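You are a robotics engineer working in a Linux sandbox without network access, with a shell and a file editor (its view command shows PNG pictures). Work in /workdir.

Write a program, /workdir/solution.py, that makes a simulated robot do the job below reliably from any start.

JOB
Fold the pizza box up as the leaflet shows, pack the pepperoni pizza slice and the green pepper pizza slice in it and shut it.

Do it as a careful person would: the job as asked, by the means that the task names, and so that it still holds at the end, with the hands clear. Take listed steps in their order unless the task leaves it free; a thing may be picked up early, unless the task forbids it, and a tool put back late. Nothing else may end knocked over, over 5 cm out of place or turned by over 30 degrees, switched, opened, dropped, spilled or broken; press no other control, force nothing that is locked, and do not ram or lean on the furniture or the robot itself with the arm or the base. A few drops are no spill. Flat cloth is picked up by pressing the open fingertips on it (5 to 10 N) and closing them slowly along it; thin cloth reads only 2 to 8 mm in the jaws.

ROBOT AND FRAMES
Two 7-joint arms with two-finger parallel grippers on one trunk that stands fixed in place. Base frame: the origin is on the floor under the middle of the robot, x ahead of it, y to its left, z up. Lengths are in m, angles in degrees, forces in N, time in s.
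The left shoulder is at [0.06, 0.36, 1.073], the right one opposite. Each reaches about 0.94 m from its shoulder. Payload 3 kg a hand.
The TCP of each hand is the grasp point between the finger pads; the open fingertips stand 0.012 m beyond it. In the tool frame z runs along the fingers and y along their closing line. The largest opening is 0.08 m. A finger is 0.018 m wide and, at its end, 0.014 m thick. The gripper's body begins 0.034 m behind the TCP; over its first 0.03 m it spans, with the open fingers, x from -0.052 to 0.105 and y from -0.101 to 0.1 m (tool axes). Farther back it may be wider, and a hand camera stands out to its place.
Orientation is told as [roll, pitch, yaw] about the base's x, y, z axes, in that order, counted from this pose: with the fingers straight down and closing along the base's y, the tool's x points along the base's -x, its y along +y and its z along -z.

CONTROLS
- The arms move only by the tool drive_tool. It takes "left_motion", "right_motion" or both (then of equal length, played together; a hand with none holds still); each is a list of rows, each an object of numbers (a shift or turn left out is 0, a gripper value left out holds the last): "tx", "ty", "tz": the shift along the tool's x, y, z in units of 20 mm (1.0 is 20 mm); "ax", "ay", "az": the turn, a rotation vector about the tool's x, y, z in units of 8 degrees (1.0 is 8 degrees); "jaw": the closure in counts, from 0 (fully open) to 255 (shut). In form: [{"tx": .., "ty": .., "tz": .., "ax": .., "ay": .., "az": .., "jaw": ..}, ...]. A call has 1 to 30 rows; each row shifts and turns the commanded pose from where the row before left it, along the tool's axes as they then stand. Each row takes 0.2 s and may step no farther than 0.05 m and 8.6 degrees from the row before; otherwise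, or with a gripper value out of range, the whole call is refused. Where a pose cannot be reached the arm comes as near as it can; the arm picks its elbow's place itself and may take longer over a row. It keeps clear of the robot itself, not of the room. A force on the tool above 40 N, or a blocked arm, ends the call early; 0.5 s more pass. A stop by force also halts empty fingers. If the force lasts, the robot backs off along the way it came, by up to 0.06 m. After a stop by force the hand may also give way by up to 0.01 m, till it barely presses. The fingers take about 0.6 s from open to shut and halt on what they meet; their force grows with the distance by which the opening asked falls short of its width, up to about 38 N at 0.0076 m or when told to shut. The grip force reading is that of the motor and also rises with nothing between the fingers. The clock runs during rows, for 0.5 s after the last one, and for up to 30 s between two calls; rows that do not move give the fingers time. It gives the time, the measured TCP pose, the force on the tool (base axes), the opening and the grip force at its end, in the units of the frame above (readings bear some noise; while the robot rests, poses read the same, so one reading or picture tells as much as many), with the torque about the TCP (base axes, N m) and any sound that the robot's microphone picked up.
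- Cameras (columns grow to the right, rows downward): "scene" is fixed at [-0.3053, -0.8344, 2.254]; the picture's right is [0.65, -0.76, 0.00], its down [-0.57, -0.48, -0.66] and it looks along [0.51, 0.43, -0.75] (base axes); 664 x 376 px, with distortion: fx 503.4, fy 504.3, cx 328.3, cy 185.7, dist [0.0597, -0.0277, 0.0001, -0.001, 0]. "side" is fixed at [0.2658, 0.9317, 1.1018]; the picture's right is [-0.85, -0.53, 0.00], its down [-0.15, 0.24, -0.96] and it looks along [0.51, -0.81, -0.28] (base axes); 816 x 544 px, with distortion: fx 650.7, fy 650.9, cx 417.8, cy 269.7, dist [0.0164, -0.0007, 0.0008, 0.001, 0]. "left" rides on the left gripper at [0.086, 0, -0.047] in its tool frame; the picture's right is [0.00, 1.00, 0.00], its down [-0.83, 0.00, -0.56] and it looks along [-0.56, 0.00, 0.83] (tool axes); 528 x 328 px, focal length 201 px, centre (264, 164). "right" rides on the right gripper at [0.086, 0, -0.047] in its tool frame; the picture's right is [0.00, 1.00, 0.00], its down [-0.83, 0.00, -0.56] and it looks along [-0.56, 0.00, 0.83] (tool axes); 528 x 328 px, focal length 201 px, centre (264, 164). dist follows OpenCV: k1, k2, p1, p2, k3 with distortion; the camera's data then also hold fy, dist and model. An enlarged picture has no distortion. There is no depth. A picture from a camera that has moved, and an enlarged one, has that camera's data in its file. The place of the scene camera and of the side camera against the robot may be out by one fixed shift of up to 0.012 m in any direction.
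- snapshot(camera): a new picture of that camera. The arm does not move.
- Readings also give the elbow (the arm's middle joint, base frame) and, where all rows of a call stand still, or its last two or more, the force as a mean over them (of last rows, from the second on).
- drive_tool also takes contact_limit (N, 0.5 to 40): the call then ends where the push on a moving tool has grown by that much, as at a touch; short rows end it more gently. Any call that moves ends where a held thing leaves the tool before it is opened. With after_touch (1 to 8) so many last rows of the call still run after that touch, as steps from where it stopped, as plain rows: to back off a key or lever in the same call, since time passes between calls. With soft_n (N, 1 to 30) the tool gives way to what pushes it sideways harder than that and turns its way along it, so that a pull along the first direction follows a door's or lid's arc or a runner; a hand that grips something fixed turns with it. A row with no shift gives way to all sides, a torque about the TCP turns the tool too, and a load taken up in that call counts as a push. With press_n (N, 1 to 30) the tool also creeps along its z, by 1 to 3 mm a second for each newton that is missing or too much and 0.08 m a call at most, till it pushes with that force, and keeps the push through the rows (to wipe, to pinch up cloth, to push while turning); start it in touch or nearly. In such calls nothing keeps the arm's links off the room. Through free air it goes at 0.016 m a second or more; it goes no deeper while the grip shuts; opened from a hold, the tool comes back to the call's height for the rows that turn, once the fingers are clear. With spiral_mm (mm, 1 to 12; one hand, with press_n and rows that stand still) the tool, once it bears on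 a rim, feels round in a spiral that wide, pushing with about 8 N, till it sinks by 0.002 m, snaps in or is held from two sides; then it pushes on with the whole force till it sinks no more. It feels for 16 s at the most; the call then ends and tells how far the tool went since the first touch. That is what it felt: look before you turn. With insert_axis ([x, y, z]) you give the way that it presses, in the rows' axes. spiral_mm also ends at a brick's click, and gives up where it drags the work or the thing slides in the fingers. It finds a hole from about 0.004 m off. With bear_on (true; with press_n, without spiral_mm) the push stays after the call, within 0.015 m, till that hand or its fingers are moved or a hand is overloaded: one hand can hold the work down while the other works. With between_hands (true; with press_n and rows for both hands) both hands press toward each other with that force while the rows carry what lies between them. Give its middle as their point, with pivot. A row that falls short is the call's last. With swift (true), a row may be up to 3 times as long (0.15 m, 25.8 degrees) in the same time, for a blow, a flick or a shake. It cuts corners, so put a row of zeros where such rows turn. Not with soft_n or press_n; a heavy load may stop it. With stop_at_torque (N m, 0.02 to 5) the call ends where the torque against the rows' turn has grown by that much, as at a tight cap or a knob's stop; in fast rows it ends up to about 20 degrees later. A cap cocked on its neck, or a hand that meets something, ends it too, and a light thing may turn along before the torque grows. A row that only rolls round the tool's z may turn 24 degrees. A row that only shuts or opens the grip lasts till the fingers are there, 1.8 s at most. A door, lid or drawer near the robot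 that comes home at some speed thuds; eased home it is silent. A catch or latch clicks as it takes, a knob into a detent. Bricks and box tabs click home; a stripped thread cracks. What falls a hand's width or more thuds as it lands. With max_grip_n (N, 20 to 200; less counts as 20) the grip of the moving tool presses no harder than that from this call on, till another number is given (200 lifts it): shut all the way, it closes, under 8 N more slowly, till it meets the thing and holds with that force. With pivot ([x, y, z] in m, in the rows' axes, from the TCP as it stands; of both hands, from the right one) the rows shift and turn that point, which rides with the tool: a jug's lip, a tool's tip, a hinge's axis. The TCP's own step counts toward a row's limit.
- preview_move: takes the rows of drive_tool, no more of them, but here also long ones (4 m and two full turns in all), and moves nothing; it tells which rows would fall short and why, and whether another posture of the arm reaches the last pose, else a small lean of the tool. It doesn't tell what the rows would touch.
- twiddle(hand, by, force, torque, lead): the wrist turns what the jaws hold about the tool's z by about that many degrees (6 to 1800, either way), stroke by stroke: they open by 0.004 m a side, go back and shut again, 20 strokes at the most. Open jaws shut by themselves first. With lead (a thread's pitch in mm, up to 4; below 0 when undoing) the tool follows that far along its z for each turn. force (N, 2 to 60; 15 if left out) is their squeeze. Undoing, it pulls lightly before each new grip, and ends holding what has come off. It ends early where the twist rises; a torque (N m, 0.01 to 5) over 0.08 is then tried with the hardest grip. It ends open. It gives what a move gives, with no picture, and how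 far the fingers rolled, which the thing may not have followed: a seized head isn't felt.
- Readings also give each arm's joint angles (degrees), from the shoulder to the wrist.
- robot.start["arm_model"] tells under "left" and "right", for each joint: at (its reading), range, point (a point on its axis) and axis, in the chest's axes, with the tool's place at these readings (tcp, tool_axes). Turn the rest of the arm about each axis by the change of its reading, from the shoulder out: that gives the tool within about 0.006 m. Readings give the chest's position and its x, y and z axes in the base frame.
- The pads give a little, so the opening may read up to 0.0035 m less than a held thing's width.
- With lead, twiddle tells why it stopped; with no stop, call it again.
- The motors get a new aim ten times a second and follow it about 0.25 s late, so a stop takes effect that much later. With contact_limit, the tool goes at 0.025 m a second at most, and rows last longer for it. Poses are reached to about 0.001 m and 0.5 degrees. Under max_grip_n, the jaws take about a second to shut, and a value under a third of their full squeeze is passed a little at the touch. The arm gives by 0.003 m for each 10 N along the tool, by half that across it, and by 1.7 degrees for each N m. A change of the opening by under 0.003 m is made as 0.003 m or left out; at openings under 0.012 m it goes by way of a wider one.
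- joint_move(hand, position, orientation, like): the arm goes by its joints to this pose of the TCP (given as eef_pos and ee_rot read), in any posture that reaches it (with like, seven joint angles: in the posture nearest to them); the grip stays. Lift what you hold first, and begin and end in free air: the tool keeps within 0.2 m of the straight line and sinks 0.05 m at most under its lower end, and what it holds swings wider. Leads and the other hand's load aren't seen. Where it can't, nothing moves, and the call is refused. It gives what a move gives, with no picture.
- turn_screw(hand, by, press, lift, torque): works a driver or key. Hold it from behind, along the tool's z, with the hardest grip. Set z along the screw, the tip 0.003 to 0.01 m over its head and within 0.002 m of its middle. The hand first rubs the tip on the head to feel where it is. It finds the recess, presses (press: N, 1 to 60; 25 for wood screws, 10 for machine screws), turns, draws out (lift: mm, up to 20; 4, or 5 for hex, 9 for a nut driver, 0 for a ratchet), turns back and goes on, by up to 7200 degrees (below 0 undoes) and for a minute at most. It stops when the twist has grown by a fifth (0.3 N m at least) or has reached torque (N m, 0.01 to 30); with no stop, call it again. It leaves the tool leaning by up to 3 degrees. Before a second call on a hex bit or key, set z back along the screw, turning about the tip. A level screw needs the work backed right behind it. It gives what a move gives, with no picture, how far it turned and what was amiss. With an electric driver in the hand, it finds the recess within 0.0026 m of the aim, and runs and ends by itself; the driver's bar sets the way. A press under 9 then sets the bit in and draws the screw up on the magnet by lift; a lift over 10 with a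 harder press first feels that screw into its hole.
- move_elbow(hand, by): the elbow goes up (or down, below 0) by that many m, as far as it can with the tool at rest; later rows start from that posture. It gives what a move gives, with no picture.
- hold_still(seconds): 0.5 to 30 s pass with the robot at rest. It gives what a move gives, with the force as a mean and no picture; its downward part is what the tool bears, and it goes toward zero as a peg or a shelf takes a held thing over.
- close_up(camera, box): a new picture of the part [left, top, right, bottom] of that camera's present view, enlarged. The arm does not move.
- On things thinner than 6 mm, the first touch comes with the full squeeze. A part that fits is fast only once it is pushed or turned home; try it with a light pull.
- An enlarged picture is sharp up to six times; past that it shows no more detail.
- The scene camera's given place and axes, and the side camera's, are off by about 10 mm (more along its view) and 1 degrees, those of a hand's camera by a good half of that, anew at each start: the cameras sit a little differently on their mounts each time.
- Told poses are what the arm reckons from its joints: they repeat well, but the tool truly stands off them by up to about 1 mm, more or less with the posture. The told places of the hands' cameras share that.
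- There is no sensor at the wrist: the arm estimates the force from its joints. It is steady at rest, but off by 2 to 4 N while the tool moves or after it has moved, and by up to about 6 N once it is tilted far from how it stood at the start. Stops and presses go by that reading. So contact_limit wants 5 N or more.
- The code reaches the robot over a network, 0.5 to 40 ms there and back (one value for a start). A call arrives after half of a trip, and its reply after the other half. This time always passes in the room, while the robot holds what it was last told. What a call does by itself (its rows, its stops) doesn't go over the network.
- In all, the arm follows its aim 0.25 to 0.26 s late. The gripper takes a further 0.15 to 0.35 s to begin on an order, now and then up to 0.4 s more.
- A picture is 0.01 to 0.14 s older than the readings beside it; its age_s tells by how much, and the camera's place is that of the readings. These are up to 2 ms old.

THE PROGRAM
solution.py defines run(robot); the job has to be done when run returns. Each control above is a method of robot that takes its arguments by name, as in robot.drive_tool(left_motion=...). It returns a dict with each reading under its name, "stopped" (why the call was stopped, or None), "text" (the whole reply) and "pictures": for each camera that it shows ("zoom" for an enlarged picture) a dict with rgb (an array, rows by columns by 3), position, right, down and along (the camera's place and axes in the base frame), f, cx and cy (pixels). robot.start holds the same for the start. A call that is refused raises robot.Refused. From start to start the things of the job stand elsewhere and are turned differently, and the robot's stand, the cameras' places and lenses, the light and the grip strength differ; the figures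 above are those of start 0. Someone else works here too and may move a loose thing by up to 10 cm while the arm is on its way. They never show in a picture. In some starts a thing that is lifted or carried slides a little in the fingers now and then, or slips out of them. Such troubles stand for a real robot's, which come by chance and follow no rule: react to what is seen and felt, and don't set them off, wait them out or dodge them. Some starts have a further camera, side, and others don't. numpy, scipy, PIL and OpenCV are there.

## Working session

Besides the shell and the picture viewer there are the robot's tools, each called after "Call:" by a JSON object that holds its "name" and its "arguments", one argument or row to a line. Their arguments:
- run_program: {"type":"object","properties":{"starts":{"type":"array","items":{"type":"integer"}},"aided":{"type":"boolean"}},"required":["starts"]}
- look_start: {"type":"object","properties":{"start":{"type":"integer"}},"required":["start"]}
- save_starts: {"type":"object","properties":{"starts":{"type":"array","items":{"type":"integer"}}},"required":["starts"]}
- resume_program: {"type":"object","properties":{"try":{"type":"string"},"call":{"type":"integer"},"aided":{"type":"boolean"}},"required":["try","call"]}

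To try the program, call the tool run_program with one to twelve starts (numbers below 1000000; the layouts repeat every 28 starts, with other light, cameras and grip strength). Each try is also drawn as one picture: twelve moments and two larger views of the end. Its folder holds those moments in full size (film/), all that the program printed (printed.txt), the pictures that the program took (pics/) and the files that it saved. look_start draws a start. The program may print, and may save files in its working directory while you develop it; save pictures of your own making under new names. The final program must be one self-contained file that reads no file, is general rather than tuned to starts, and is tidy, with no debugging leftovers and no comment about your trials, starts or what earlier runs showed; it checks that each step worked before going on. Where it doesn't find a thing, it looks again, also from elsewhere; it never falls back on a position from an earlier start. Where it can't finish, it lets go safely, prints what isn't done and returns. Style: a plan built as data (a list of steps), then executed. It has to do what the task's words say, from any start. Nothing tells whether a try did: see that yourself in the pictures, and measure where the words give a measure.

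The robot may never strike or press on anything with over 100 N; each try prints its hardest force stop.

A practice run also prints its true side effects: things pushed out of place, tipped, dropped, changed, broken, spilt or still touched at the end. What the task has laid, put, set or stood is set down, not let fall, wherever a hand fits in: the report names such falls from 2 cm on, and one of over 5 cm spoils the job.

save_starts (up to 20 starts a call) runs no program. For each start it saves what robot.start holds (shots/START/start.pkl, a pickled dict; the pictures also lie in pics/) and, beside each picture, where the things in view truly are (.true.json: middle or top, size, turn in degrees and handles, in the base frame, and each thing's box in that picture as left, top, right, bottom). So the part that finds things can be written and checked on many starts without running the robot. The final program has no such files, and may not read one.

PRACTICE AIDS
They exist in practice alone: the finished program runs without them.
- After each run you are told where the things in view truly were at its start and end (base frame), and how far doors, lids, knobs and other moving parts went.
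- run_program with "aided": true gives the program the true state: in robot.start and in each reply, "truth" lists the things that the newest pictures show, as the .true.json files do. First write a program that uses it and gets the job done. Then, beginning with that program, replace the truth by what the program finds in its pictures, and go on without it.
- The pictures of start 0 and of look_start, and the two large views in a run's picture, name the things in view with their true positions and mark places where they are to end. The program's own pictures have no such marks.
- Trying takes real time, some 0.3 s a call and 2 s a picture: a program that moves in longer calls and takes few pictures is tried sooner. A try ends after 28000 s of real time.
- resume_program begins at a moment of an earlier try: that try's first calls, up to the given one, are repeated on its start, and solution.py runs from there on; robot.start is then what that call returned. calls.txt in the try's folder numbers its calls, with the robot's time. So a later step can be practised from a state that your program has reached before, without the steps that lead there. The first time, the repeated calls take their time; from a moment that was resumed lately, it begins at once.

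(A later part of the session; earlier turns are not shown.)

```bash
cd /workdir && cat src/d_cell.py src/e_place.py
```

```text
LOCAL = Frame((0, 0, 0), 0.0)
SLICES = ("green pepper", "pepperoni")
LID = ("back wall", "lid")
MATCH = 0.58
PARK = {"left": Pose((400, 500, 1100), DOWN, 80), "right": Pose((400, -500, 1100), DOWN, 80)}
SURVEY = {"left": Pose((520, 280, 1130), grip(0, (V, 18)), 80), "right": Pose((520, -220, 1130), grip(0, (V, 18)), 80)}

# Corners of the gripper's body, its camera and the wrist, in tool axes.
HULL = np.array([(x, y, z) for xs, ys, zs in (((-31, 31), (-103, 0, 103), (-34, -108)), ((108,), (-17, 17), (-48, -81)), ((-53,), (0,), (-43,)),
                                              ((-55, 55), (0,), (-200, -270)), ((0,), (-55, 55), (-200, -270)))
                 for x in xs for y in ys for z in zs], float)


def hull(pose):
    half = (80 if pose.gap is None else pose.gap) / 2 + 14
    return pose.p + np.vstack([(0, -half, 12), (0, half, 12), HULL]) @ pose.R.T


def outline(box, folds, spacing=40.0):
    """Points along the edges of all panels."""
    return np.vstack([place(frame, np.vstack([[(*p, 0) for p in PANELS[name][3]], *rim(PANELS[name][3], spacing)[0]]))
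                      for name, frame in panels(box, folds).items()])


class Cell:
    """The robot with what it knows of the table: where the box lies, how far it is folded, and where there is room."""

    def __init__(self, robot):
        self.rig = Rig(robot)
        self.mounts = {hand: np.zeros(6) for hand in HANDS}
        self.calibrated = set()
        self.box, self.folds, self.room, self.slices, self.packed = None, {}, None, {}, {}
        self.hold = None

    def shoot(self, hand):
        picture = self.rig.call("snapshot", camera=hand)["pictures"][hand]
        shot = Shot(hand, picture, self.rig.pose(hand).p)
        if self.room:
            shot.bare = np.uint8(self.room.bare(self.view(shot)) & (self.hold is None or self.hold.hand != hand))
        return shot

    def view(self, shot):
        return shot.corrected(self.mounts[shot.hand])

    def top(self, shape={}):
        """The height of the box's highest edge."""
        return TABLE + 30 if self.box is None else max(outline(self.box, {**self.folds, **shape})[:, 2].max(), TABLE + 30)

    def aloft(self, pose, level):
        """A pose above a given one, over a level and far enough from tall things for the hand to turn."""
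        pose = pose.shifted(Z * max(0, level - hull(pose)[:, 2].min()))
        return pose.shifted(-U * np.clip(125 - self.room.clearance(pose.p), 0, 90)) if self.room else pose

    def travel(self, hand, pose, then=(), swivel=15.0):
        """Goes over everything on the table to a pose, in a posture that can go on to further poses."""
        rig, level = self.rig, self.top() + 25
        for extra in (0, 40, 90, 150):
            start, end = (self.aloft(each, level + extra) for each in (rig.aim[hand], pose))
            first = rig.arms[hand].posture(start, near=np.array(rig.read[hand + "_joint angles"], float))[0]
            angles, miss = rig.postures(hand, [end, pose, *then], swivel)
            way = [hull(Pose(*rig.arms[hand].forward(first + (angles[0] - first) * k)[2:])) for k in np.linspace(0, 1, 12)]
            if np.min(way, axis=(0, 1))[2] > level - 12:
                break
        if miss > 3:
            raise Trouble("a pose was out of reach")
        if np.linalg.norm(start.p - rig.aim[hand].p) > 1:
            rig.move(hand, rig.aim[hand].shifted(Z * (start.p - rig.aim[hand].p)), start)
        rig.swing(hand, end, angles[0])
        if np.linalg.norm(end.p - pose.p) > 1 or pose.gap is not None and abs(pose.gap - rig.gap(hand)) > 3:
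            rig.move(hand, pose.shifted(Z * (end.p - pose.p)), pose, step=25)

    def park(self, hand):
        if np.linalg.norm(self.rig.pose(hand).p - PARK[hand].p) > 30:
            self.travel(hand, PARK[hand])

    def aside(self, hand):
        """Makes sure that a hand is out of the other's way."""
        if np.linalg.norm((self.rig.pose(hand).p - self.box.origin)[:2]) < 330:
            self.park(hand)

    def overviews(self):
        """Pictures of the whole table by both hands, from one pair of places after another."""
        for shift in ((0, 0, 0), (60, -110, 0), (-40, 130, 30)):
            for hand in HANDS[::1 if shift[1] > 0 else -1]:
                self.travel(hand, SURVEY[hand].shifted(vec(*shift)))
            yield [self.view(self.shoot(hand)) for hand in HANDS]

    def survey(self):
        """Finds the box, the slices and the free room, from as many places as it takes."""
        shots = []
        for pair in self.overviews():
            shots += pair
            self.box = self.find_box(pair)
            for name in SLICES:
                found, score = max((find_slice(shot, name, vec(720, -100, TABLE + BOARD + SLICE), 420) for shot in pair), key=lambda each: each[1])
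                if score > MATCH:
                    self.slices[name] = found
            if len(shots) > 2 and self.box is not None and len(self.slices) == len(SLICES):
                self.room = Room(shots, self.box, self.slices.values())
                return
        raise Trouble("the box or a slice is not to be seen")

    def relocate(self, shapes):
        """Measures the box anew, and searches the table for it if it is not where it was."""
        overviews = self.overviews()
        while True:
            try:
                return self.inspect("left", None, shapes)
            except Trouble:
                pair = next(overviews, None)
                if pair is None:
                    raise
                self.box = self.find_box(pair) or self.box

    def find_box(self, shots):
        """The box wherever it lies, or None."""
        best = (40, None)
        for half in (0, 180):
            guess = search_box(shots, self.folds, np.arange(450, 950, 16), np.arange(-400, 650, 16), half + np.arange(-90, 90, 6))
            for shot in shots:
                box, _, _, fits = fit_box([shot], np.zeros(6), guess, self.folds, calibrate=True, reaches=(14, 6, 3))
                good, wrong = sum(fits.values())
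                best = max(best, (good - 5 * wrong, box), key=lambda each: each[0])
        return best[1]

    def calibrate(self, hand):
        """Finds how a hand's camera sits on its mount, from pictures of the box taken while the hand turns on the spot."""
        if self.calibrated:
            self.overlook(other(hand), 1)
        self.park(other(hand))
        spot = vec(*self.box.point(0, 30, 0)[:2], self.top() + 170)
        shoulder = self.rig.arms[hand].points[1] * (1, 1, 0) + spot * Z
        while self.rig.arms[hand].spare(spot, -Z) < 40 or self.room.clearance(spot) < 125:
            spot += 0.02 * (shoulder - spot)
        yaws = (-190, -80, 30) if hand == "left" else (170, 60, -50)
        poses = [Pose(spot, grip(yaw), 80) for yaw in yaws]
        self.travel(hand, poses[0], poses[1:])
        shots = [self.shoot(hand)]
        for pose in poses[1:]:
            self.rig.move(hand, pose, angle=20)
            shots.append(self.shoot(hand))
        for y in (-170, 170):
            pose = Pose(vec(min(spot[0], 540), spot[1] + y, spot[2] + 30), grip(0), 80)
            if self.rig.arms[hand].spare(pose.p, -Z) > 20:
                self.rig.move(hand, pose)
                shots.append(self.shoot(hand))
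        loose = slack(self.folds)
        for guess, unsure in ((lambda: self.box, (2, 0.2) if self.calibrated else (60, 20)), (lambda: self.find_box(shots) or self.box, (60, 20))):
            box, folds, mount, fits = fit_box(shots, np.zeros(6), guess(), self.folds, loose, True, (16, 8, 4, 2), unsure)
            if trusty(fits, 200):
                self.box, self.folds, self.mounts[hand] = box, folds, mount
                self.calibrated.add(hand)
                return
        raise Trouble("the %s camera does not make out the box" % hand)

    def look(self, hand, loose=None, shapes=()):
        """Measures the box and its loose folds with a hand's camera. Of other shapes that it may have, one is taken if it fits clearly better."""
        shot, known, near = self.shoot(hand), self.box, np.arange(-120, 121, 8.0)

        def fit(shape, far):
            folds, guess = {**self.folds, **shape}, known
            if far:
                guess = search_box([self.view(shot)], folds, known.origin[0] + near, known.origin[1] + near, known.yaw + np.arange(-40, 41, 4))
            return fit_box([shot], self.mounts[hand], guess, folds, {**slack(folds), **(loose or {}), **dict.fromkeys(shape, 12.0)},
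                           unsure=(60, 20) if far else (4, 1.5))

        for far in (False, True):
            tries = [fit(shape, far) for shape in ({}, *shapes)]
            merits = [sum(each[3].values()) @ (1, -2) for each in tries]
            box, folds, _, self.fits = tries[np.argmax(merits + 8 * np.eye(len(tries))[0])]
            if len(tries) > 1: print("MERIT", np.array(merits))
            if trusty(self.fits, 30):
                self.box, self.folds = box, folds
                return
        raise Trouble("the box is not where it was")

    def overlook(self, hand, e, loose=None, shapes=()):
        """Looks down on the box from over its front (e = -1) or back (e = 1) end, where its place shows best."""
        self.travel(hand, self.box.pose((0, 60 * e, 150), grip(-90 * e), gap=80))
        self.look(hand, loose, shapes)

    def inspect(self, hand, loose=None, shapes=()):
        """Looks at the box from above its side, where the lid's angle shows best."""
        s = 1 if hand == "left" else -1
        self.aside(other(hand))
        eye = self.box.pose((s * 110, 40, max(240, *(self.top(shape) - TABLE + 30 for shape in ({}, *shapes)))), grip(90 + 90 * s), gap=80)
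        self.travel(hand, self.within(hand, eye))
        self.look(hand, loose, shapes)

    def within(self, hand, pose):
        """A pose as near to a given one as the hand's reach and the tall things let it be."""
        arm = self.rig.arms[hand]
        for _ in range(40):
            if arm.spare(pose.p, pose.R[:, 2]) > 30 and self.room.clearance(hull(pose)).min() > 15:
                break
            pose = pose.shifted(0.012 * (arm.points[1] - pose.p) * (1, 1, 0))
        return pose

    def angle(self, *names):
        return sum(self.folds.get(name, 0.0) for name in names)


def slack(folds):
    """The folds that shift a little by themselves: a raised lid, and raised sides and their open ears till the front wall holds them."""
    angle = Counter(folds)
    sides = [name for name in PANELS if name.endswith("side") and angle[name] > 10 and angle["inner wall"] < 85]
    ears = [name for name in PANELS if PANELS[name][0] in sides and angle[PANELS[name][0]] > 60 and angle[name] < 10]
    return dict.fromkeys(sides + ears + [name for name in LID if angle["back wall"] > 10], 2.0)


def other(hand):
    return HANDS[1 - HANDS.index(hand)]


def trusty(fits, least):
    good, wrong = sum(fits.values())
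    return good >= least and wrong <= 0.15 * good


SIDES = {-1: "left", 1: "right"}
UPRIGHT = 74.0


class Pinch:
    """A hold on a standing side by its faces."""

    def __init__(self, hand, s, v, yaw, lean):
        self.hand, self.s, self.v, self.yaw, self.lean, self.angle = hand, s, v, yaw, lean, 90.0

    def pose(self, box, gap=None):
        at = (self.s * (91.5 + 26 * cos(self.angle)), self.v, 1.5 + 26 * sin(self.angle))
        return box.pose(at, grip(self.yaw, (U, self.lean), (V, self.s * (90 - self.angle))), gap=gap)

    def stroke(self):
        return self.hand, [self.pose(LOCAL)]

    def take(self, cell, then=()):
        rig, name = cell.rig, SIDES[self.s] + " side"
        self.angle = min(cell.angle(name), 90)
        cell.travel(self.hand, self.pose(cell.box, 40).shifted(90 * Z), [self.pose(box) for box in (cell.box, *then)])
        cell.look(self.hand)
        rig.move(self.hand, self.pose(cell.box).shifted(35 * Z), self.pose(cell.box), step=15)
        rig.jaws(self.hand, 0, 6)
        cell.hold = self
        self.check(cell)

    def check(self, cell):
        if not 0.8 < cell.rig.gap(self.hand) < 6:
            raise Trouble("the jaws do not hold the %s side" % SIDES[self.s])

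    def press(self, cell, force):
        cell.rig.move(self.hand, self.pose(cell.box).shifted(cell.rig.give(self.hand, -force * Z)), step=2)

    def carry(self, cell, boxes):
        for k in range(0, len(boxes), 8):
            cell.rig.move(self.hand, *(self.pose(box).shifted(0.5 * Z) for box in boxes[k:k + 8]), step=12, angle=4)
            cell.box = boxes[k:k + 8][-1]
            self.check(cell)

    def set_down(self, cell):
        rig, cell.hold = cell.rig, None
        aim, low = rig.aim[self.hand], self.pose(cell.box)
        if np.linalg.norm((aim.p - low.p)[:2]) > 25:
            low = aim.shifted(Z * (low.p - aim.p))
        if rig.gap(self.hand) > 0.8:
            rig.move(self.hand, low, step=3, angle=3)

    def release(self, cell):
        self.set_down(cell)
        cell.rig.jaws(self.hand, 30, 4)
        cell.rig.shift(self.hand, 90 * Z, step=20)


def lie(box):
    return vec(*box.origin[:2], box.yaw)


def laid(points, places):
    """Points given in the box's axes, for each of the places (x, y, yaw) where the box may lie."""
    (x, y, yaw), (u, v, z) = places.T[..., None], np.transpose(points)
    return np.dstack([x + cos(yaw) * u - sin(yaw) * v, y + sin(yaw) * u + cos(yaw) * v, TABLE + z + 0 * x])


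def lack(margin, wanted, scale):
    return (np.maximum(wanted - margin, 0) / scale) ** 2


def box_strain(cell, places):
    """How badly each place suits the box: it should be clear of other things and lie on the table."""
    shape = outline(LOCAL, cell.folds)
    points = laid(shape, places)
    borne = (shape[:, 2] < 10) & (np.abs(shape[:, 1]) < 150)
    return lack(cell.room.clearance(points).min(axis=1), 25, 7) + lack(points[:, borne, 0].min(axis=1) - cell.room.edge, 20, 10)


def hand_strain(cell, places, strokes):
    """How badly each place suits the hands' strokes on the box: they should be within reach and clear of other things."""
    spare, corners = [], []
    for hand, poses in strokes:
        for pose in poses:
            ends = laid([pose.p, pose.p + pose.R[:, 2]], places)
            spare.append(cell.rig.arms[hand].spare(ends[:, 0], ends[:, 1] - ends[:, 0]))
            corners.append(hull(pose))
    return lack(np.min(spare, axis=0), 35, 8) + lack(cell.room.clearance(laid(np.vstack(corners), places)).min(axis=1), 25, 7)


def feasible(cell, place, strokes, margin):
    """Whether the arms can make the strokes on the box at a place, with their joints a margin short of their stops."""
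    box = Frame((*place[:2], TABLE), place[2])
    return all(cell.rig.postures(hand, [box.pose(pose.p, pose.R, (0, 0, 0)) for pose in poses], margin=margin)[1] < 1 for hand, poses in strokes)


def best_place(cell, strokes, later, handy):
    """The place near a handy one that best suits the box, the strokes and also later ones; None if the box lies about as well."""
    def cost(places):
        off = (places - handy) / (100, 100, 12)
        return box_strain(cell, places) + hand_strain(cell, places, strokes) + (off ** 2).sum(axis=1)

    here = lie(cell.box)
    here[2] = handy[2] + wrap(here[2] - handy[2])
    best = vec(*handy)
    for step in (vec(30, 30, 7), vec(10, 10, 2.5)):
        places = best + step * (np.indices((13, 13, 9)).reshape(3, -1).T - (6, 6, 4))
        places = places[np.argsort(cost(places) + sum(np.minimum(hand_strain(cell, places, each), 4) for each in later))]
        best = next((place for place in places[:40] if feasible(cell, place, strokes, 6)), best)
    return None if np.diff(cost(np.array([best, here])))[0] < 3.5 and feasible(cell, here, strokes, 4.5) else best


def best_slide(cell, goal):
    """A pinch and the places along a way to a goal: straight, or turning at a spot that has room for it."""
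    here, routes = lie(cell.box), []
    turns = wrap(goal[2] - here[2]) + vec(-360, 0, 360)
    for yaw in here[2] + turns[np.abs(turns) < 230]:
        end = vec(*goal[:2], yaw)
        routes.append([here, (2 * here + end) / 3, (here + 2 * end) / 3, end])
        routes += [[here, (x, y, here[2]), (x, y, yaw), end] for x in range(480, 700, 30) for y in range(40, 400, 40)]
    routes = np.array(routes)
    shares = np.linspace(0, 3, 37)
    ways = np.einsum("rkc,ks->rsc", routes, [np.interp(shares, range(4), unit) for unit in np.eye(4)])
    lengths = np.linalg.norm(np.diff(routes * (1, 1, 3), axis=1), axis=2).sum(axis=1)
    costs = box_strain(cell, ways.reshape(-1, 3)).reshape(len(ways), -1).mean(axis=1) + lengths / 400
    v = 50 if cell.angle("back wall") < 15 else -20
    choices = []
    for pinch in [Pinch(hand, s, v, yaw, 0) for hand in cell.calibrated for s in SIDES for yaw in (-90, 90) if cell.angle(SIDES[s] + " side") > 60]:
        strain = hand_strain(cell, ways.reshape(-1, 3), [pinch.stroke()]).reshape(len(ways), -1)
        total = costs + strain.mean(axis=1) + 0.2 * strain.max(axis=1) + 0.1 * pinch.s
        choices += [(total[k], pinch, ways[k]) for k in np.argsort(total)[:3]]
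    for _, pinch, way in sorted(choices, key=lambda each: each[0]):
        boxes = [Frame((x, y, TABLE), yaw) for x, y, yaw in way]
        if cell.rig.postures(pinch.hand, [pinch.pose(box) for box in boxes[::3]])[1] < 1:
            return pinch, boxes
    raise Trouble("no hand can slide the box to where it is needed")


def arrange(cell, strokes, later, handy):
    """Slides the box by a standing side to where the hands can work on it, if it does not lie there."""
    goal = best_place(cell, strokes, later, handy)
    if goal is None:
        return
    pinch, boxes = best_slide(cell, goal)
    print("SLIDE", lie(cell.box), "->", lie(boxes[12]), lie(boxes[24]), goal, pinch.hand, pinch.s, pinch.yaw)
    cell.park(other(pinch.hand))
    pinch.take(cell, boxes[3::3])
    if np.linalg.norm(cell.box.origin - boxes[0].origin) > 10:
        pinch.release(cell)
        raise Trouble("the box has been moved")
    pinch.carry(cell, boxes[1:])
    pinch.release(cell)
    cell.look(pinch.hand)
```

```bash
cd /workdir && cat src/e_side.py src/f_tray.py src/i_plan.py
```

```text
HEEL = vec(-45.5, 1.8)


class Straddle:
    """The jaws across a side's crease: the inner finger, the heel, holds the base down while the outer one, the toe, folds."""

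    def __init__(self, cell, hand, s, v, yaw):
        self.cell, self.rig, self.hand, self.s, self.v, self.yaw = cell, cell.rig, hand, s, v, yaw
        self.true, self.offset, self.last = None, 0 * Z, vec(-1.7, 80)

    def pose(self, tilt, gap=80.0, box=None):
        box = box or self.cell.box
        crease = Frame(box.point(self.s * 91.5, self.v, 0), box.yaw + 90 * (1 - self.s))
        lift = np.interp(tilt, (0, 5), (CARD - HEEL[1] - 14 * sin(min(tilt, 0)), 0))
        return crease.pose((HEEL[0], 0, HEEL[1] + lift), grip(self.yaw, (V, -tilt)), (0, np.sign(self.yaw) * (gap / 2 + 14), 12))

    def stroke(self):
        return self.hand, [self.pose(0, 80, LOCAL), self.pose(26, 17, LOCAL)]

    def eye(self):
        """A place from which the side's edge shows against the table at any angle."""
        return self.pose(0).shifted(self.cell.box.way(-60 * self.s, 0, 115), 80)

    def tips(self):
        """Where the toe's pad and the heel's outer corner are, outward from the crease and up."""
        pose, gap = self.rig.pose(self.hand), self.rig.gap(self.hand)
        tips = [self.cell.box.local(pose.p + pose.R @ vec(0, -np.sign(self.yaw) * y, 12)) for y in (gap / 2, -gap / 2 - 14)]
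        return [vec(self.s * tip[0] - 91.5, tip[2]) for tip in tips]

    def seat(self, nudge, press):
        """Comes down on the base; with a nudge, the toe first pushes the blank along so that it is sure to touch the edge."""
        cell, rig, hand = self.cell, self.rig, self.hand
        out = cell.box.way(self.s, 0, 0)
        rig.move(hand, self.pose(-1.1).shifted(65 * Z), step=25)
        rise = rig.touch(hand, self.pose(-1.1).shifted(5 * nudge * out))
        rig.shift(hand, rig.give(hand, 6 * Z) + 2 * Z, step=2)
        true = rig.settle(hand, self.pose(-2.7).shifted(5 * nudge * out + (rise + 1.5) * Z))
        if nudge:
            rig.shift(hand, -8.5 * out, step=2)
            cell.box = Frame(cell.box.origin + out * (self.tips()[0][0] - 48), cell.box.yaw)
        rig.move(hand, *(true(self.pose(-1.7)).shifted(rise * Z + rig.give(hand, -each * Z)) for each in (4, press)), step=1.5)
        self.true = rig.settle(hand, Pose(rig.pose(hand).p, self.pose(-1.7).R))
        self.offset, self.last = rig.pose(hand).p - self.pose(-1.7).p, vec(-1.7, 80)
        note(cell, hand, "pressed", self.tips())

    def roll(self, steps):
        """The way over the heel through steps of tilt, expected opening and asked opening."""
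        path = []
        for tilt, gap, ask in steps:
            path += [self.true(self.pose(*(self.last + (vec(tilt, gap) - self.last) * k))).shifted(self.offset, ask) for k in (0.2, 0.8, 1)]
            self.last = vec(tilt, gap)
        return path

    def go(self, steps, press):
        rig, hand = self.rig, self.hand
        self.offset = self.offset + rig.give(hand, Z * np.clip(rig.force(hand)[2] - press, -8, 8) * 0.7)
        rig.play({hand: self.roll(steps)})
        note(self.cell, hand, "%.0f %.0f %.0f" % tuple(steps[-1]), self.tips())

    def leave(self, steps):
        """Lifts the heel, which would jam as the jaws open, and lets the side spring back gently."""
        rig, hand = self.rig, self.hand
        lift = rig.pose(hand).p - rig.aim[hand].p + 3.5 * Z
        self.offset = self.offset + lift
        rig.play({hand: rig.line(hand, [rig.aim[hand].shifted(lift)], 4) + self.roll(steps)})
        note(self.cell, hand, "eased", self.tips())
        gap = max(steps[-1][2], 66)
        rig.move(hand, self.pose(15, gap).shifted(14 * Z, gap), self.pose(0).shifted(75 * Z, 80), self.eye(), step=20)


def by_edge(angle, start, short):
    """Tilt, opening and asked opening with which the toe carries the side's edge along from the angle at which it met it."""
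    edge, up = vec(48 * cos(angle), 0.8 + 48 * sin(angle)) - HEEL, np.clip(48 * sin(start) - 1, 0, 16)
    tilt = np.degrees(np.arctan2(edge[1], edge[0]) - np.arcsin(up / np.linalg.norm(edge))) - np.interp(angle - start, (0, 10), (1.1, 0))
    gap = min(np.sqrt(edge @ edge - up * up) - 14, 80)
    return tilt, gap, gap - short


def by_face(angle, short, heel=HEEL):
    """Tilt, opening and asked opening with which the toe bears on the side's outer face."""
    tilt = np.interp(angle, (30, 40, 50, 60, 75, 90, 143), (-1, 3, 7, 11, 16, 20, 26))
    face = np.outer(np.arange(0, 48.1, 0.25), (cos(angle), sin(angle))) + (1.5 * sin(angle), 1.5 - 1.5 * cos(angle)) - heel
    across, up = face @ (cos(tilt), sin(tilt)), face @ (-sin(tilt), cos(tilt))
    gap = (across - 0.4 * np.maximum(up - 17, 0))[up > -1].max() - 14
    return tilt, gap, gap - short


def lift_side(cell, jaws, name):
    """Carries a flat or low side up by its edge, so that the toe can get under it afterwards."""
    rig, start = cell.rig, cell.angle(name)
    flat, short = start < 6, 4.0
    top, press = (38, 24) if flat else (min(start + 52, 70), 19)
    jaws.seat(flat, press)
    for angle in [start, start + 3, *np.linspace(start + 8, top, int(top - start) // 5)]:
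        jaws.go([by_edge(angle, start, short)], press)
        firm = 11 - (0.1 if flat else 0.25) * angle
        short = np.clip(short + np.clip((firm - rig.squeeze(jaws.hand)) / 4.5, -1.5, 1.8), 2, 8)
    rig.wait(7)
    cell.folds[name] = 0.5 * top
    jaws.leave([by_edge(top - 8, start, 0), by_edge(top - 16, start, -4)])


def close_side(cell, jaws, name, over=143.0, press=17):
    """Closes the jaws on a raised side till it is well past upright, and holds it there so that it springs back to upright."""
    jaws.seat(False, press)
    angles = np.arange(min(cell.angle(name), 38), over + 0.1, 0.5)
    gaps = np.array([by_face(angle, 0)[1] for angle in angles])
    steps = [by_face(np.interp(-gap, -gaps, angles), 1.5) for gap in np.linspace(76, gaps[-1], 17)]
    for k in range(0, len(steps), 2):
        jaws.go(steps[k:k + 2], press)
    jaws.go([(*steps[-1][:2], steps[-1][1] - 5.5)], press)
    cell.rig.wait(8)
    note(cell, jaws.hand, "held", jaws.tips())
    cell.folds[name] = 0.585 * over
    jaws.leave([(tilt, gap, gap) for tilt, gap, _ in steps[-2:-9:-1]])


def straddles(cell, yaws):
    """The ways to take a side that is not folded yet, the one that has been begun first."""
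    todo = [s for s in SIDES if cell.angle(SIDES[s] + " side") < UPRIGHT]
    begun = [s for s in todo if cell.angle(SIDES[s] + " side") > 6]
    return [Straddle(cell, "left", s, -50 * np.sign(yaw), yaw) for s in begun or todo for yaw in yaws]


def side_strokes(cell):
    return [jaws.stroke() for jaws in straddles(cell, (-90,))]


def fold_side(cell):
    """Folds up the side that is easiest to get at, in as many goes as it takes."""
    yaw = min((-90, 90), key=lambda each: abs(wrap(cell.box.yaw + each + 70)))
    jaws = min(straddles(cell, (yaw,)), key=lambda each: hand_strain(cell, lie(cell.box)[None], [each.stroke()]) + each.pose(0).p[0] / 100)
    name = SIDES[jaws.s] + " side"
    cell.aside(other(jaws.hand))
    cell.travel(jaws.hand, jaws.eye(), [jaws.pose(0), jaws.pose(26, 17)])
    cell.look(jaws.hand)
    for _ in range(4):
        before = cell.angle(name)
        (lift_side if before < 24 else close_side)(cell, jaws, name)
        cell.look(jaws.hand, {name: 8.0}, [{name: before}, {name: (before + cell.angle(name)) / 2}])
        if cell.angle(name) >= UPRIGHT:
            return


def hold_pose(box, e):
    """A fingertip on the flat wall at the front (e = -1) or back (e = 1) end."""
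    R = grip(90 - 90 * e, (U, -20 * e))
    return box.pose((0, 5 + 130 * e, CARD), R, lowest(R, 20), 20)


def ear_pose(box, s, e, angle, side=84.0):
    """The shut fingers against the outer face of an ear, and the way they push."""
    R = grip(90 + 90 * s, (U, -17 * e), (V, 7 * s))
    up, inward = vec(s * cos(side), 0, sin(side)), vec(-s * sin(side), 0, cos(side))
    along, normal = e * V * cos(angle) + inward * sin(angle), inward * cos(angle) - e * V * sin(angle)
    thickness = max(R @ vec(x, y, 0) @ normal for x in (-9, 9) for y in (-14, 14))
    at = vec(s * 91.5, e * 93.2, 1.5) + 11.5 * up + 36 * along - (1.5 + thickness) * normal
    return box.pose((*at[:2], 13 + 36 * along[2]), R, gap=0), box.way(*normal)


def ears(e):
    return [SIDES[s] + (" front ear" if e < 0 else " back ear") for s in SIDES]


def ear_shapes(e):
    return [dict(zip(ears(e), angles)) for angles in ((0, 0), (0, 85), (85, 0), (85, 85))]


def ear_strokes(cell, e):
    hand = HANDS[e < 0]
    return [(other(hand), [hold_pose(LOCAL, -e)])] + [(hand, [ear_pose(LOCAL, s, e, angle)[0] for angle in (-20, 140)]) for s in SIDES]


def fold_ears(cell, e, over=145.0):
    """One hand holds the blank down while the other pushes the two ears at one end round past square."""
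    rig, hand = cell.rig, HANDS[e < 0]
    holder = other(hand)
    cell.aside(hand)
    cell.travel(holder, hold_pose(cell.box, -e).shifted(100 * Z))
    cell.look(holder)
    rig.move(holder, hold_pose(cell.box, -e).shifted(70 * Z))
    rise = rig.touch(holder, hold_pose(cell.box, -e))
    rig.move(holder, hold_pose(cell.box, -e).shifted(rise * Z + rig.give(holder, -20 * Z)), step=2)
    for s, name in zip(SIDES, ears(e)):
        if cell.angle(name) > 60:
            continue

        def at(angle, push=0.0):
            pose, way = ear_pose(cell.box, s, e, angle, cell.angle(SIDES[s] + " side"))
            return pose.shifted(rig.give(hand, push * way))

        start = min(cell.angle(name), 20) - 20
        cell.travel(hand, at(start).shifted(70 * Z), [at(over)])
        cell.look(hand)
        rig.move(hand, at(start).shifted(45 * Z), at(start), step=15)
        rig.move(hand, *(at(angle, 1.2) for angle in np.linspace(start + 8, over, 18)), step=10)
        rig.wait(8)
        note(cell, hand, name)
        rig.move(hand, *(at(angle) for angle in np.linspace(over - 8, 66, 7)), at(66).shifted(80 * Z), step=12)
        cell.folds.update({name: 0.59 * over, SIDES[s] + " side": min(cell.angle(SIDES[s] + " side"), 80.5)})
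    rig.shift(holder, rig.give(holder, 20 * Z) + 2 * Z, step=4)
    rig.shift(holder, 100 * Z)
    cell.park(holder)
    cell.overlook(hand, e, dict.fromkeys(ears(e), 2.0), ear_shapes(e)[:3])


LANE, LIFT = -50.0, 50.0
FRONT_PINCH = Pinch("left", -1, 62, -90, -25)


def front_toe(box, v, z, gap, lean):
    """The pose with the back of the finger that is nearer to the lid at a point."""
    return box.pose((LANE, v, z), grip(180, (U, lean)), (0, -gap / 2 - 14, 12), gap)


def front_pad(box, v, z, gap, lean):
    """The pose with the tip of the other finger's pad at a point."""
    return box.pose((LANE, v, z), grip(180, (U, lean)), (0, gap / 2, 12), gap)


def front_edge(box, angle, overlap, raised=0.0):
    """The back of the leaning finger against the front end's edge, when that has been swung up by an angle."""
    length = 104.3 - min(0.12 * angle, 1.5) - np.clip(0.4 * (angle - 45), 0, 12) - overlap
    under = np.interp(angle, (45, 70), (10, 0))
    return front_toe(box, -96.5 - length * cos(angle) - 1.5 * sin(angle) + under * sin(22),
                     raised + length * sin(angle) - under * cos(22), 20, 22)


def front_strokes(cell):
    poses = [front_edge(LOCAL, 0, -25, LIFT), front_edge(LOCAL, 30, 5), front_pad(LOCAL, -118, 32, 58, 38), front_pad(LOCAL, -99, 13, 22, 0)]
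    return [FRONT_PINCH.stroke(), ("right", poses)]


def roll_front(cell):
    """Swings the front wall up, rolls its inner half over the ears and rocks it till its tabs click into the base."""
    rig, pinch, hand = cell.rig, FRONT_PINCH, "right"
    cell.aside(hand)
    pinch.take(cell)
    box, raised = cell.box, LIFT - 5
    cell.travel(hand, front_edge(box, 0, -25, raised).shifted(50 * Z), [front_pad(box, -99, 13, 22, 0)])
    pinch.angle = 90.0
    rig.move(pinch.hand, pinch.pose(box), pinch.pose(box).shifted(LIFT * Z), step=8, angle=3)
    rig.move(hand, front_edge(box, 0, -25, raised), front_edge(box, 0, -5, raised), step=15)
    note(cell, hand, "near")
    rig.move(hand, front_edge(box, 0, 2.5, raised), step=2)
    note(cell, hand, "edge")
    drops = np.linspace(2.5, LIFT, 20)
    angles = np.degrees(np.arcsin(drops * raised / LIFT / 100))
    rig.play({pinch.hand: [pinch.pose(box).shifted((LIFT - drop) * Z) for drop in drops],
              hand: [front_edge(box, angle, min(2.5 + angle / 4, 5), raised * (1 - drop / LIFT)) for drop, angle in zip(drops, angles)]})
    pinch.press(cell, 12)
    note(cell, hand, "down")
    rig.move(hand, *(front_edge(box, angle, np.interp(angle, (26, 70), (5, 0))) for angle in range(30, 91, 4)))
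    note(cell, hand, "up")
    cell.folds["front wall"] = 60.0
    rig.play({hand: stepped(lambda *key: front_toe(box, *key), [(-97, 93, 20, 22), (-78, 88, 40, 30), (-61, 76, 58, 38)])})
    note(cell, hand, "over")
    keys = [(-118, 32, 58, 38), (-98, 38, 42, 38), (-98, 38, 42, 18), (-98, 37, 42, 0), (-98.5, 28, 38, 0), (-99, 20, 30, 0), (-99, 13, 22, 0)]
    rig.move(hand, *stepped(lambda *key: front_pad(box, *key), keys), step=10, angle=4)
    note(cell, hand, "rolled")
    rig.jaws(hand, 0, 6)
    before = rig.clicks
    for _ in range(4):
        middle = -98 + rig.gap(hand) / 2
        for keys in ([(middle, 22, 0), (-91, 23, 12), (-93, 24, 24)], [(-93, 24, 24), (-93, 22, 10), (-93, 21, 0)], [(-93, 21, 0), (-93, 17, -4)]):
            rig.move(hand, *(box.pose((LANE, v, z), grip(180, (U, lean)), (0, 0, 3.5)) for v, z, lean in between(keys, (1, 0.7, 2))))
            if rig.clicks - before >= 2:
                break
        if rig.clicks - before >= 2:
            break
    rig.jaws(hand, 40, 4)
    rig.move(hand, front_pad(box, -125, 120, 40, 10), step=20)
    pinch.release(cell)
    if rig.clicks - before < 2:
        raise Trouble("the tabs did not click home")
    cell.folds.update({"front wall": 90.0, "wall top": 80.0, "inner wall": 100.0, "left front ear": 90.0, "right front ear": 90.0,
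                       "left side": 90.0, "right side": 90.0})
    cell.look(hand, {"front wall": 15.0})


# A step: what it does, the test of its being done, the hands' strokes on the box and a place of the box that suits them,
# and the shapes in which a failed attempt may leave the box.
Step = namedtuple("Step", "words action done strokes handy shapes", defaults=(None, None, ()))
GOES = 8
ACROSS, ASLANT, FACING = (630, 100, 2), (620, 150, 20), (640, 100, 85)


def sides_up(count):
    return lambda cell: sum(cell.angle(SIDES[s] + " side") >= UPRIGHT for s in SIDES) >= count or "right" in cell.calibrated


def folded(least, *names):
    return lambda cell: cell.angle(*names) >= least


def ears_step(words, e):
    return Step(words, partial(fold_ears, e=e), lambda cell: min(map(cell.angle, ears(e))) > 60, partial(ear_strokes, e=e), ACROSS, ear_shapes(e))


def rim_step(name, pinch, handy):
    return Step("bend the lid's " + name, partial(bend_rim, name=name, pinch=pinch), folded(35, name),
                partial(rim_strokes, name=name, pinch=pinch), handy, [{name: angle} for angle in (0, 30, 60)])


SIDE_SHAPES = [{SIDES[s] + " side": angle} for s in SIDES for angle in (15, 40, 80)]
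PLAN = [
    Step("find the box and the slices", lambda cell: cell.survey(), lambda cell: cell.room is not None),
    Step("gauge the left camera", lambda cell: cell.calibrate("left"), lambda cell: "left" in cell.calibrated),
    Step("fold up one side", fold_side, sides_up(1), shapes=SIDE_SHAPES),
    Step("fold up the other side", fold_side, sides_up(2), side_strokes, ACROSS, SIDE_SHAPES),
    Step("gauge the right camera", lambda cell: cell.calibrate("right"), lambda cell: "right" in cell.calibrated),
    ears_step("fold in the back ears", 1),
    ears_step("fold in the front ears", -1),
    Step("roll the front wall over the ears and lock it", roll_front, folded(85, "inner wall"), front_strokes, ACROSS),
    Step("raise the back wall and the lid", raise_lid, folded(24, *LID), lid_strokes, ACROSS, [swung(angle) for angle in (0, 20, 40)]),
    rim_step("flap", NEAR_PINCH, ASLANT),
    rim_step("right wing", NEAR_PINCH, FACING),
    rim_step("left wing", FAR_PINCH, FACING),
    Step("pack one slice", pack_slice, lambda cell: len(cell.packed) > 0, pack_strokes, FACING),
    Step("pack the other slice", pack_slice, lambda cell: len(cell.packed) > 1, pack_strokes, FACING),
    Step("swing the lid over with its wings inside", tuck_wings, folded(135, *LID), tuck_strokes, FACING, LID_SHAPES),
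    Step("shut the lid with its flap inside", shut_lid, folded(173, *LID), shapes=LID_SHAPES),
]


def retreat(cell):
    """Backs both hands away from the work; one that holds something goes last, and sets it down first."""
    rig = cell.rig

    def set_down(hand):
        if cell.hold and cell.hold.hand == hand:
            cell.hold.set_down(cell)

    def let_go(hand):
        if rig.aim[hand].p[2] < TABLE + 280:
            now, gap = rig.pose(hand), rig.gap(hand)
            rig.move(hand, now.back(2), step=3)
            rig.play({hand: [now.back(2 + k, min(gap + 25, 80) if gap > 0.8 else 0) for k in range(1, 6)]})
            rig.move(hand, now.back(50), step=10)

    def rise(hand):
        rig.shift(hand, Z * max(0, TABLE + 300 - rig.aim[hand].p[2]), step=25)

    for hand in sorted(HANDS, key=lambda each: cell.hold is not None and cell.hold.hand == each):
        for action in (set_down, let_go, rise, cell.park):
            try:
                rig.patience = PATIENCE
                action(hand)
            except (Trouble, rig.robot.Refused) as trouble:
                print("While backing off: %s." % trouble)


def execute(cell, plan):
    """Does the first step that is not done, till none is left or one has taken too many goes. Gives the steps left."""
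    goes, failed = Counter(), None
    while True:
        left = [step for step in plan if step is failed or not step.done(cell)]
        if not left or goes[left[0].words] >= GOES:
            return left
        step, cell.rig.patience = left[0], PATIENCE
        goes[step.words] += 1
        begin(cell, step)
        try:
            if failed:
                cell.relocate(failed.shapes)
                failed = None
                continue
            if step.strokes and cell.angle(*LID) < 70:
                arrange(cell, step.strokes(cell), [each.strokes(cell) for each in left[1:] if each.handy == step.handy], step.handy)
            step.action(cell)
        except (Trouble, cell.rig.robot.Refused) as trouble:
            print("Could not %s: %s." % (step.words, trouble))
            failed = failed or (step if cell.room else None)
            retreat(cell)


def run(robot):
    cell = Cell(robot)
    left = execute(cell, PLAN)
    retreat(cell)
    print("Not done: %s." % "; ".join(step.words for step in left) if left else "The box is folded, packed and shut.")
```

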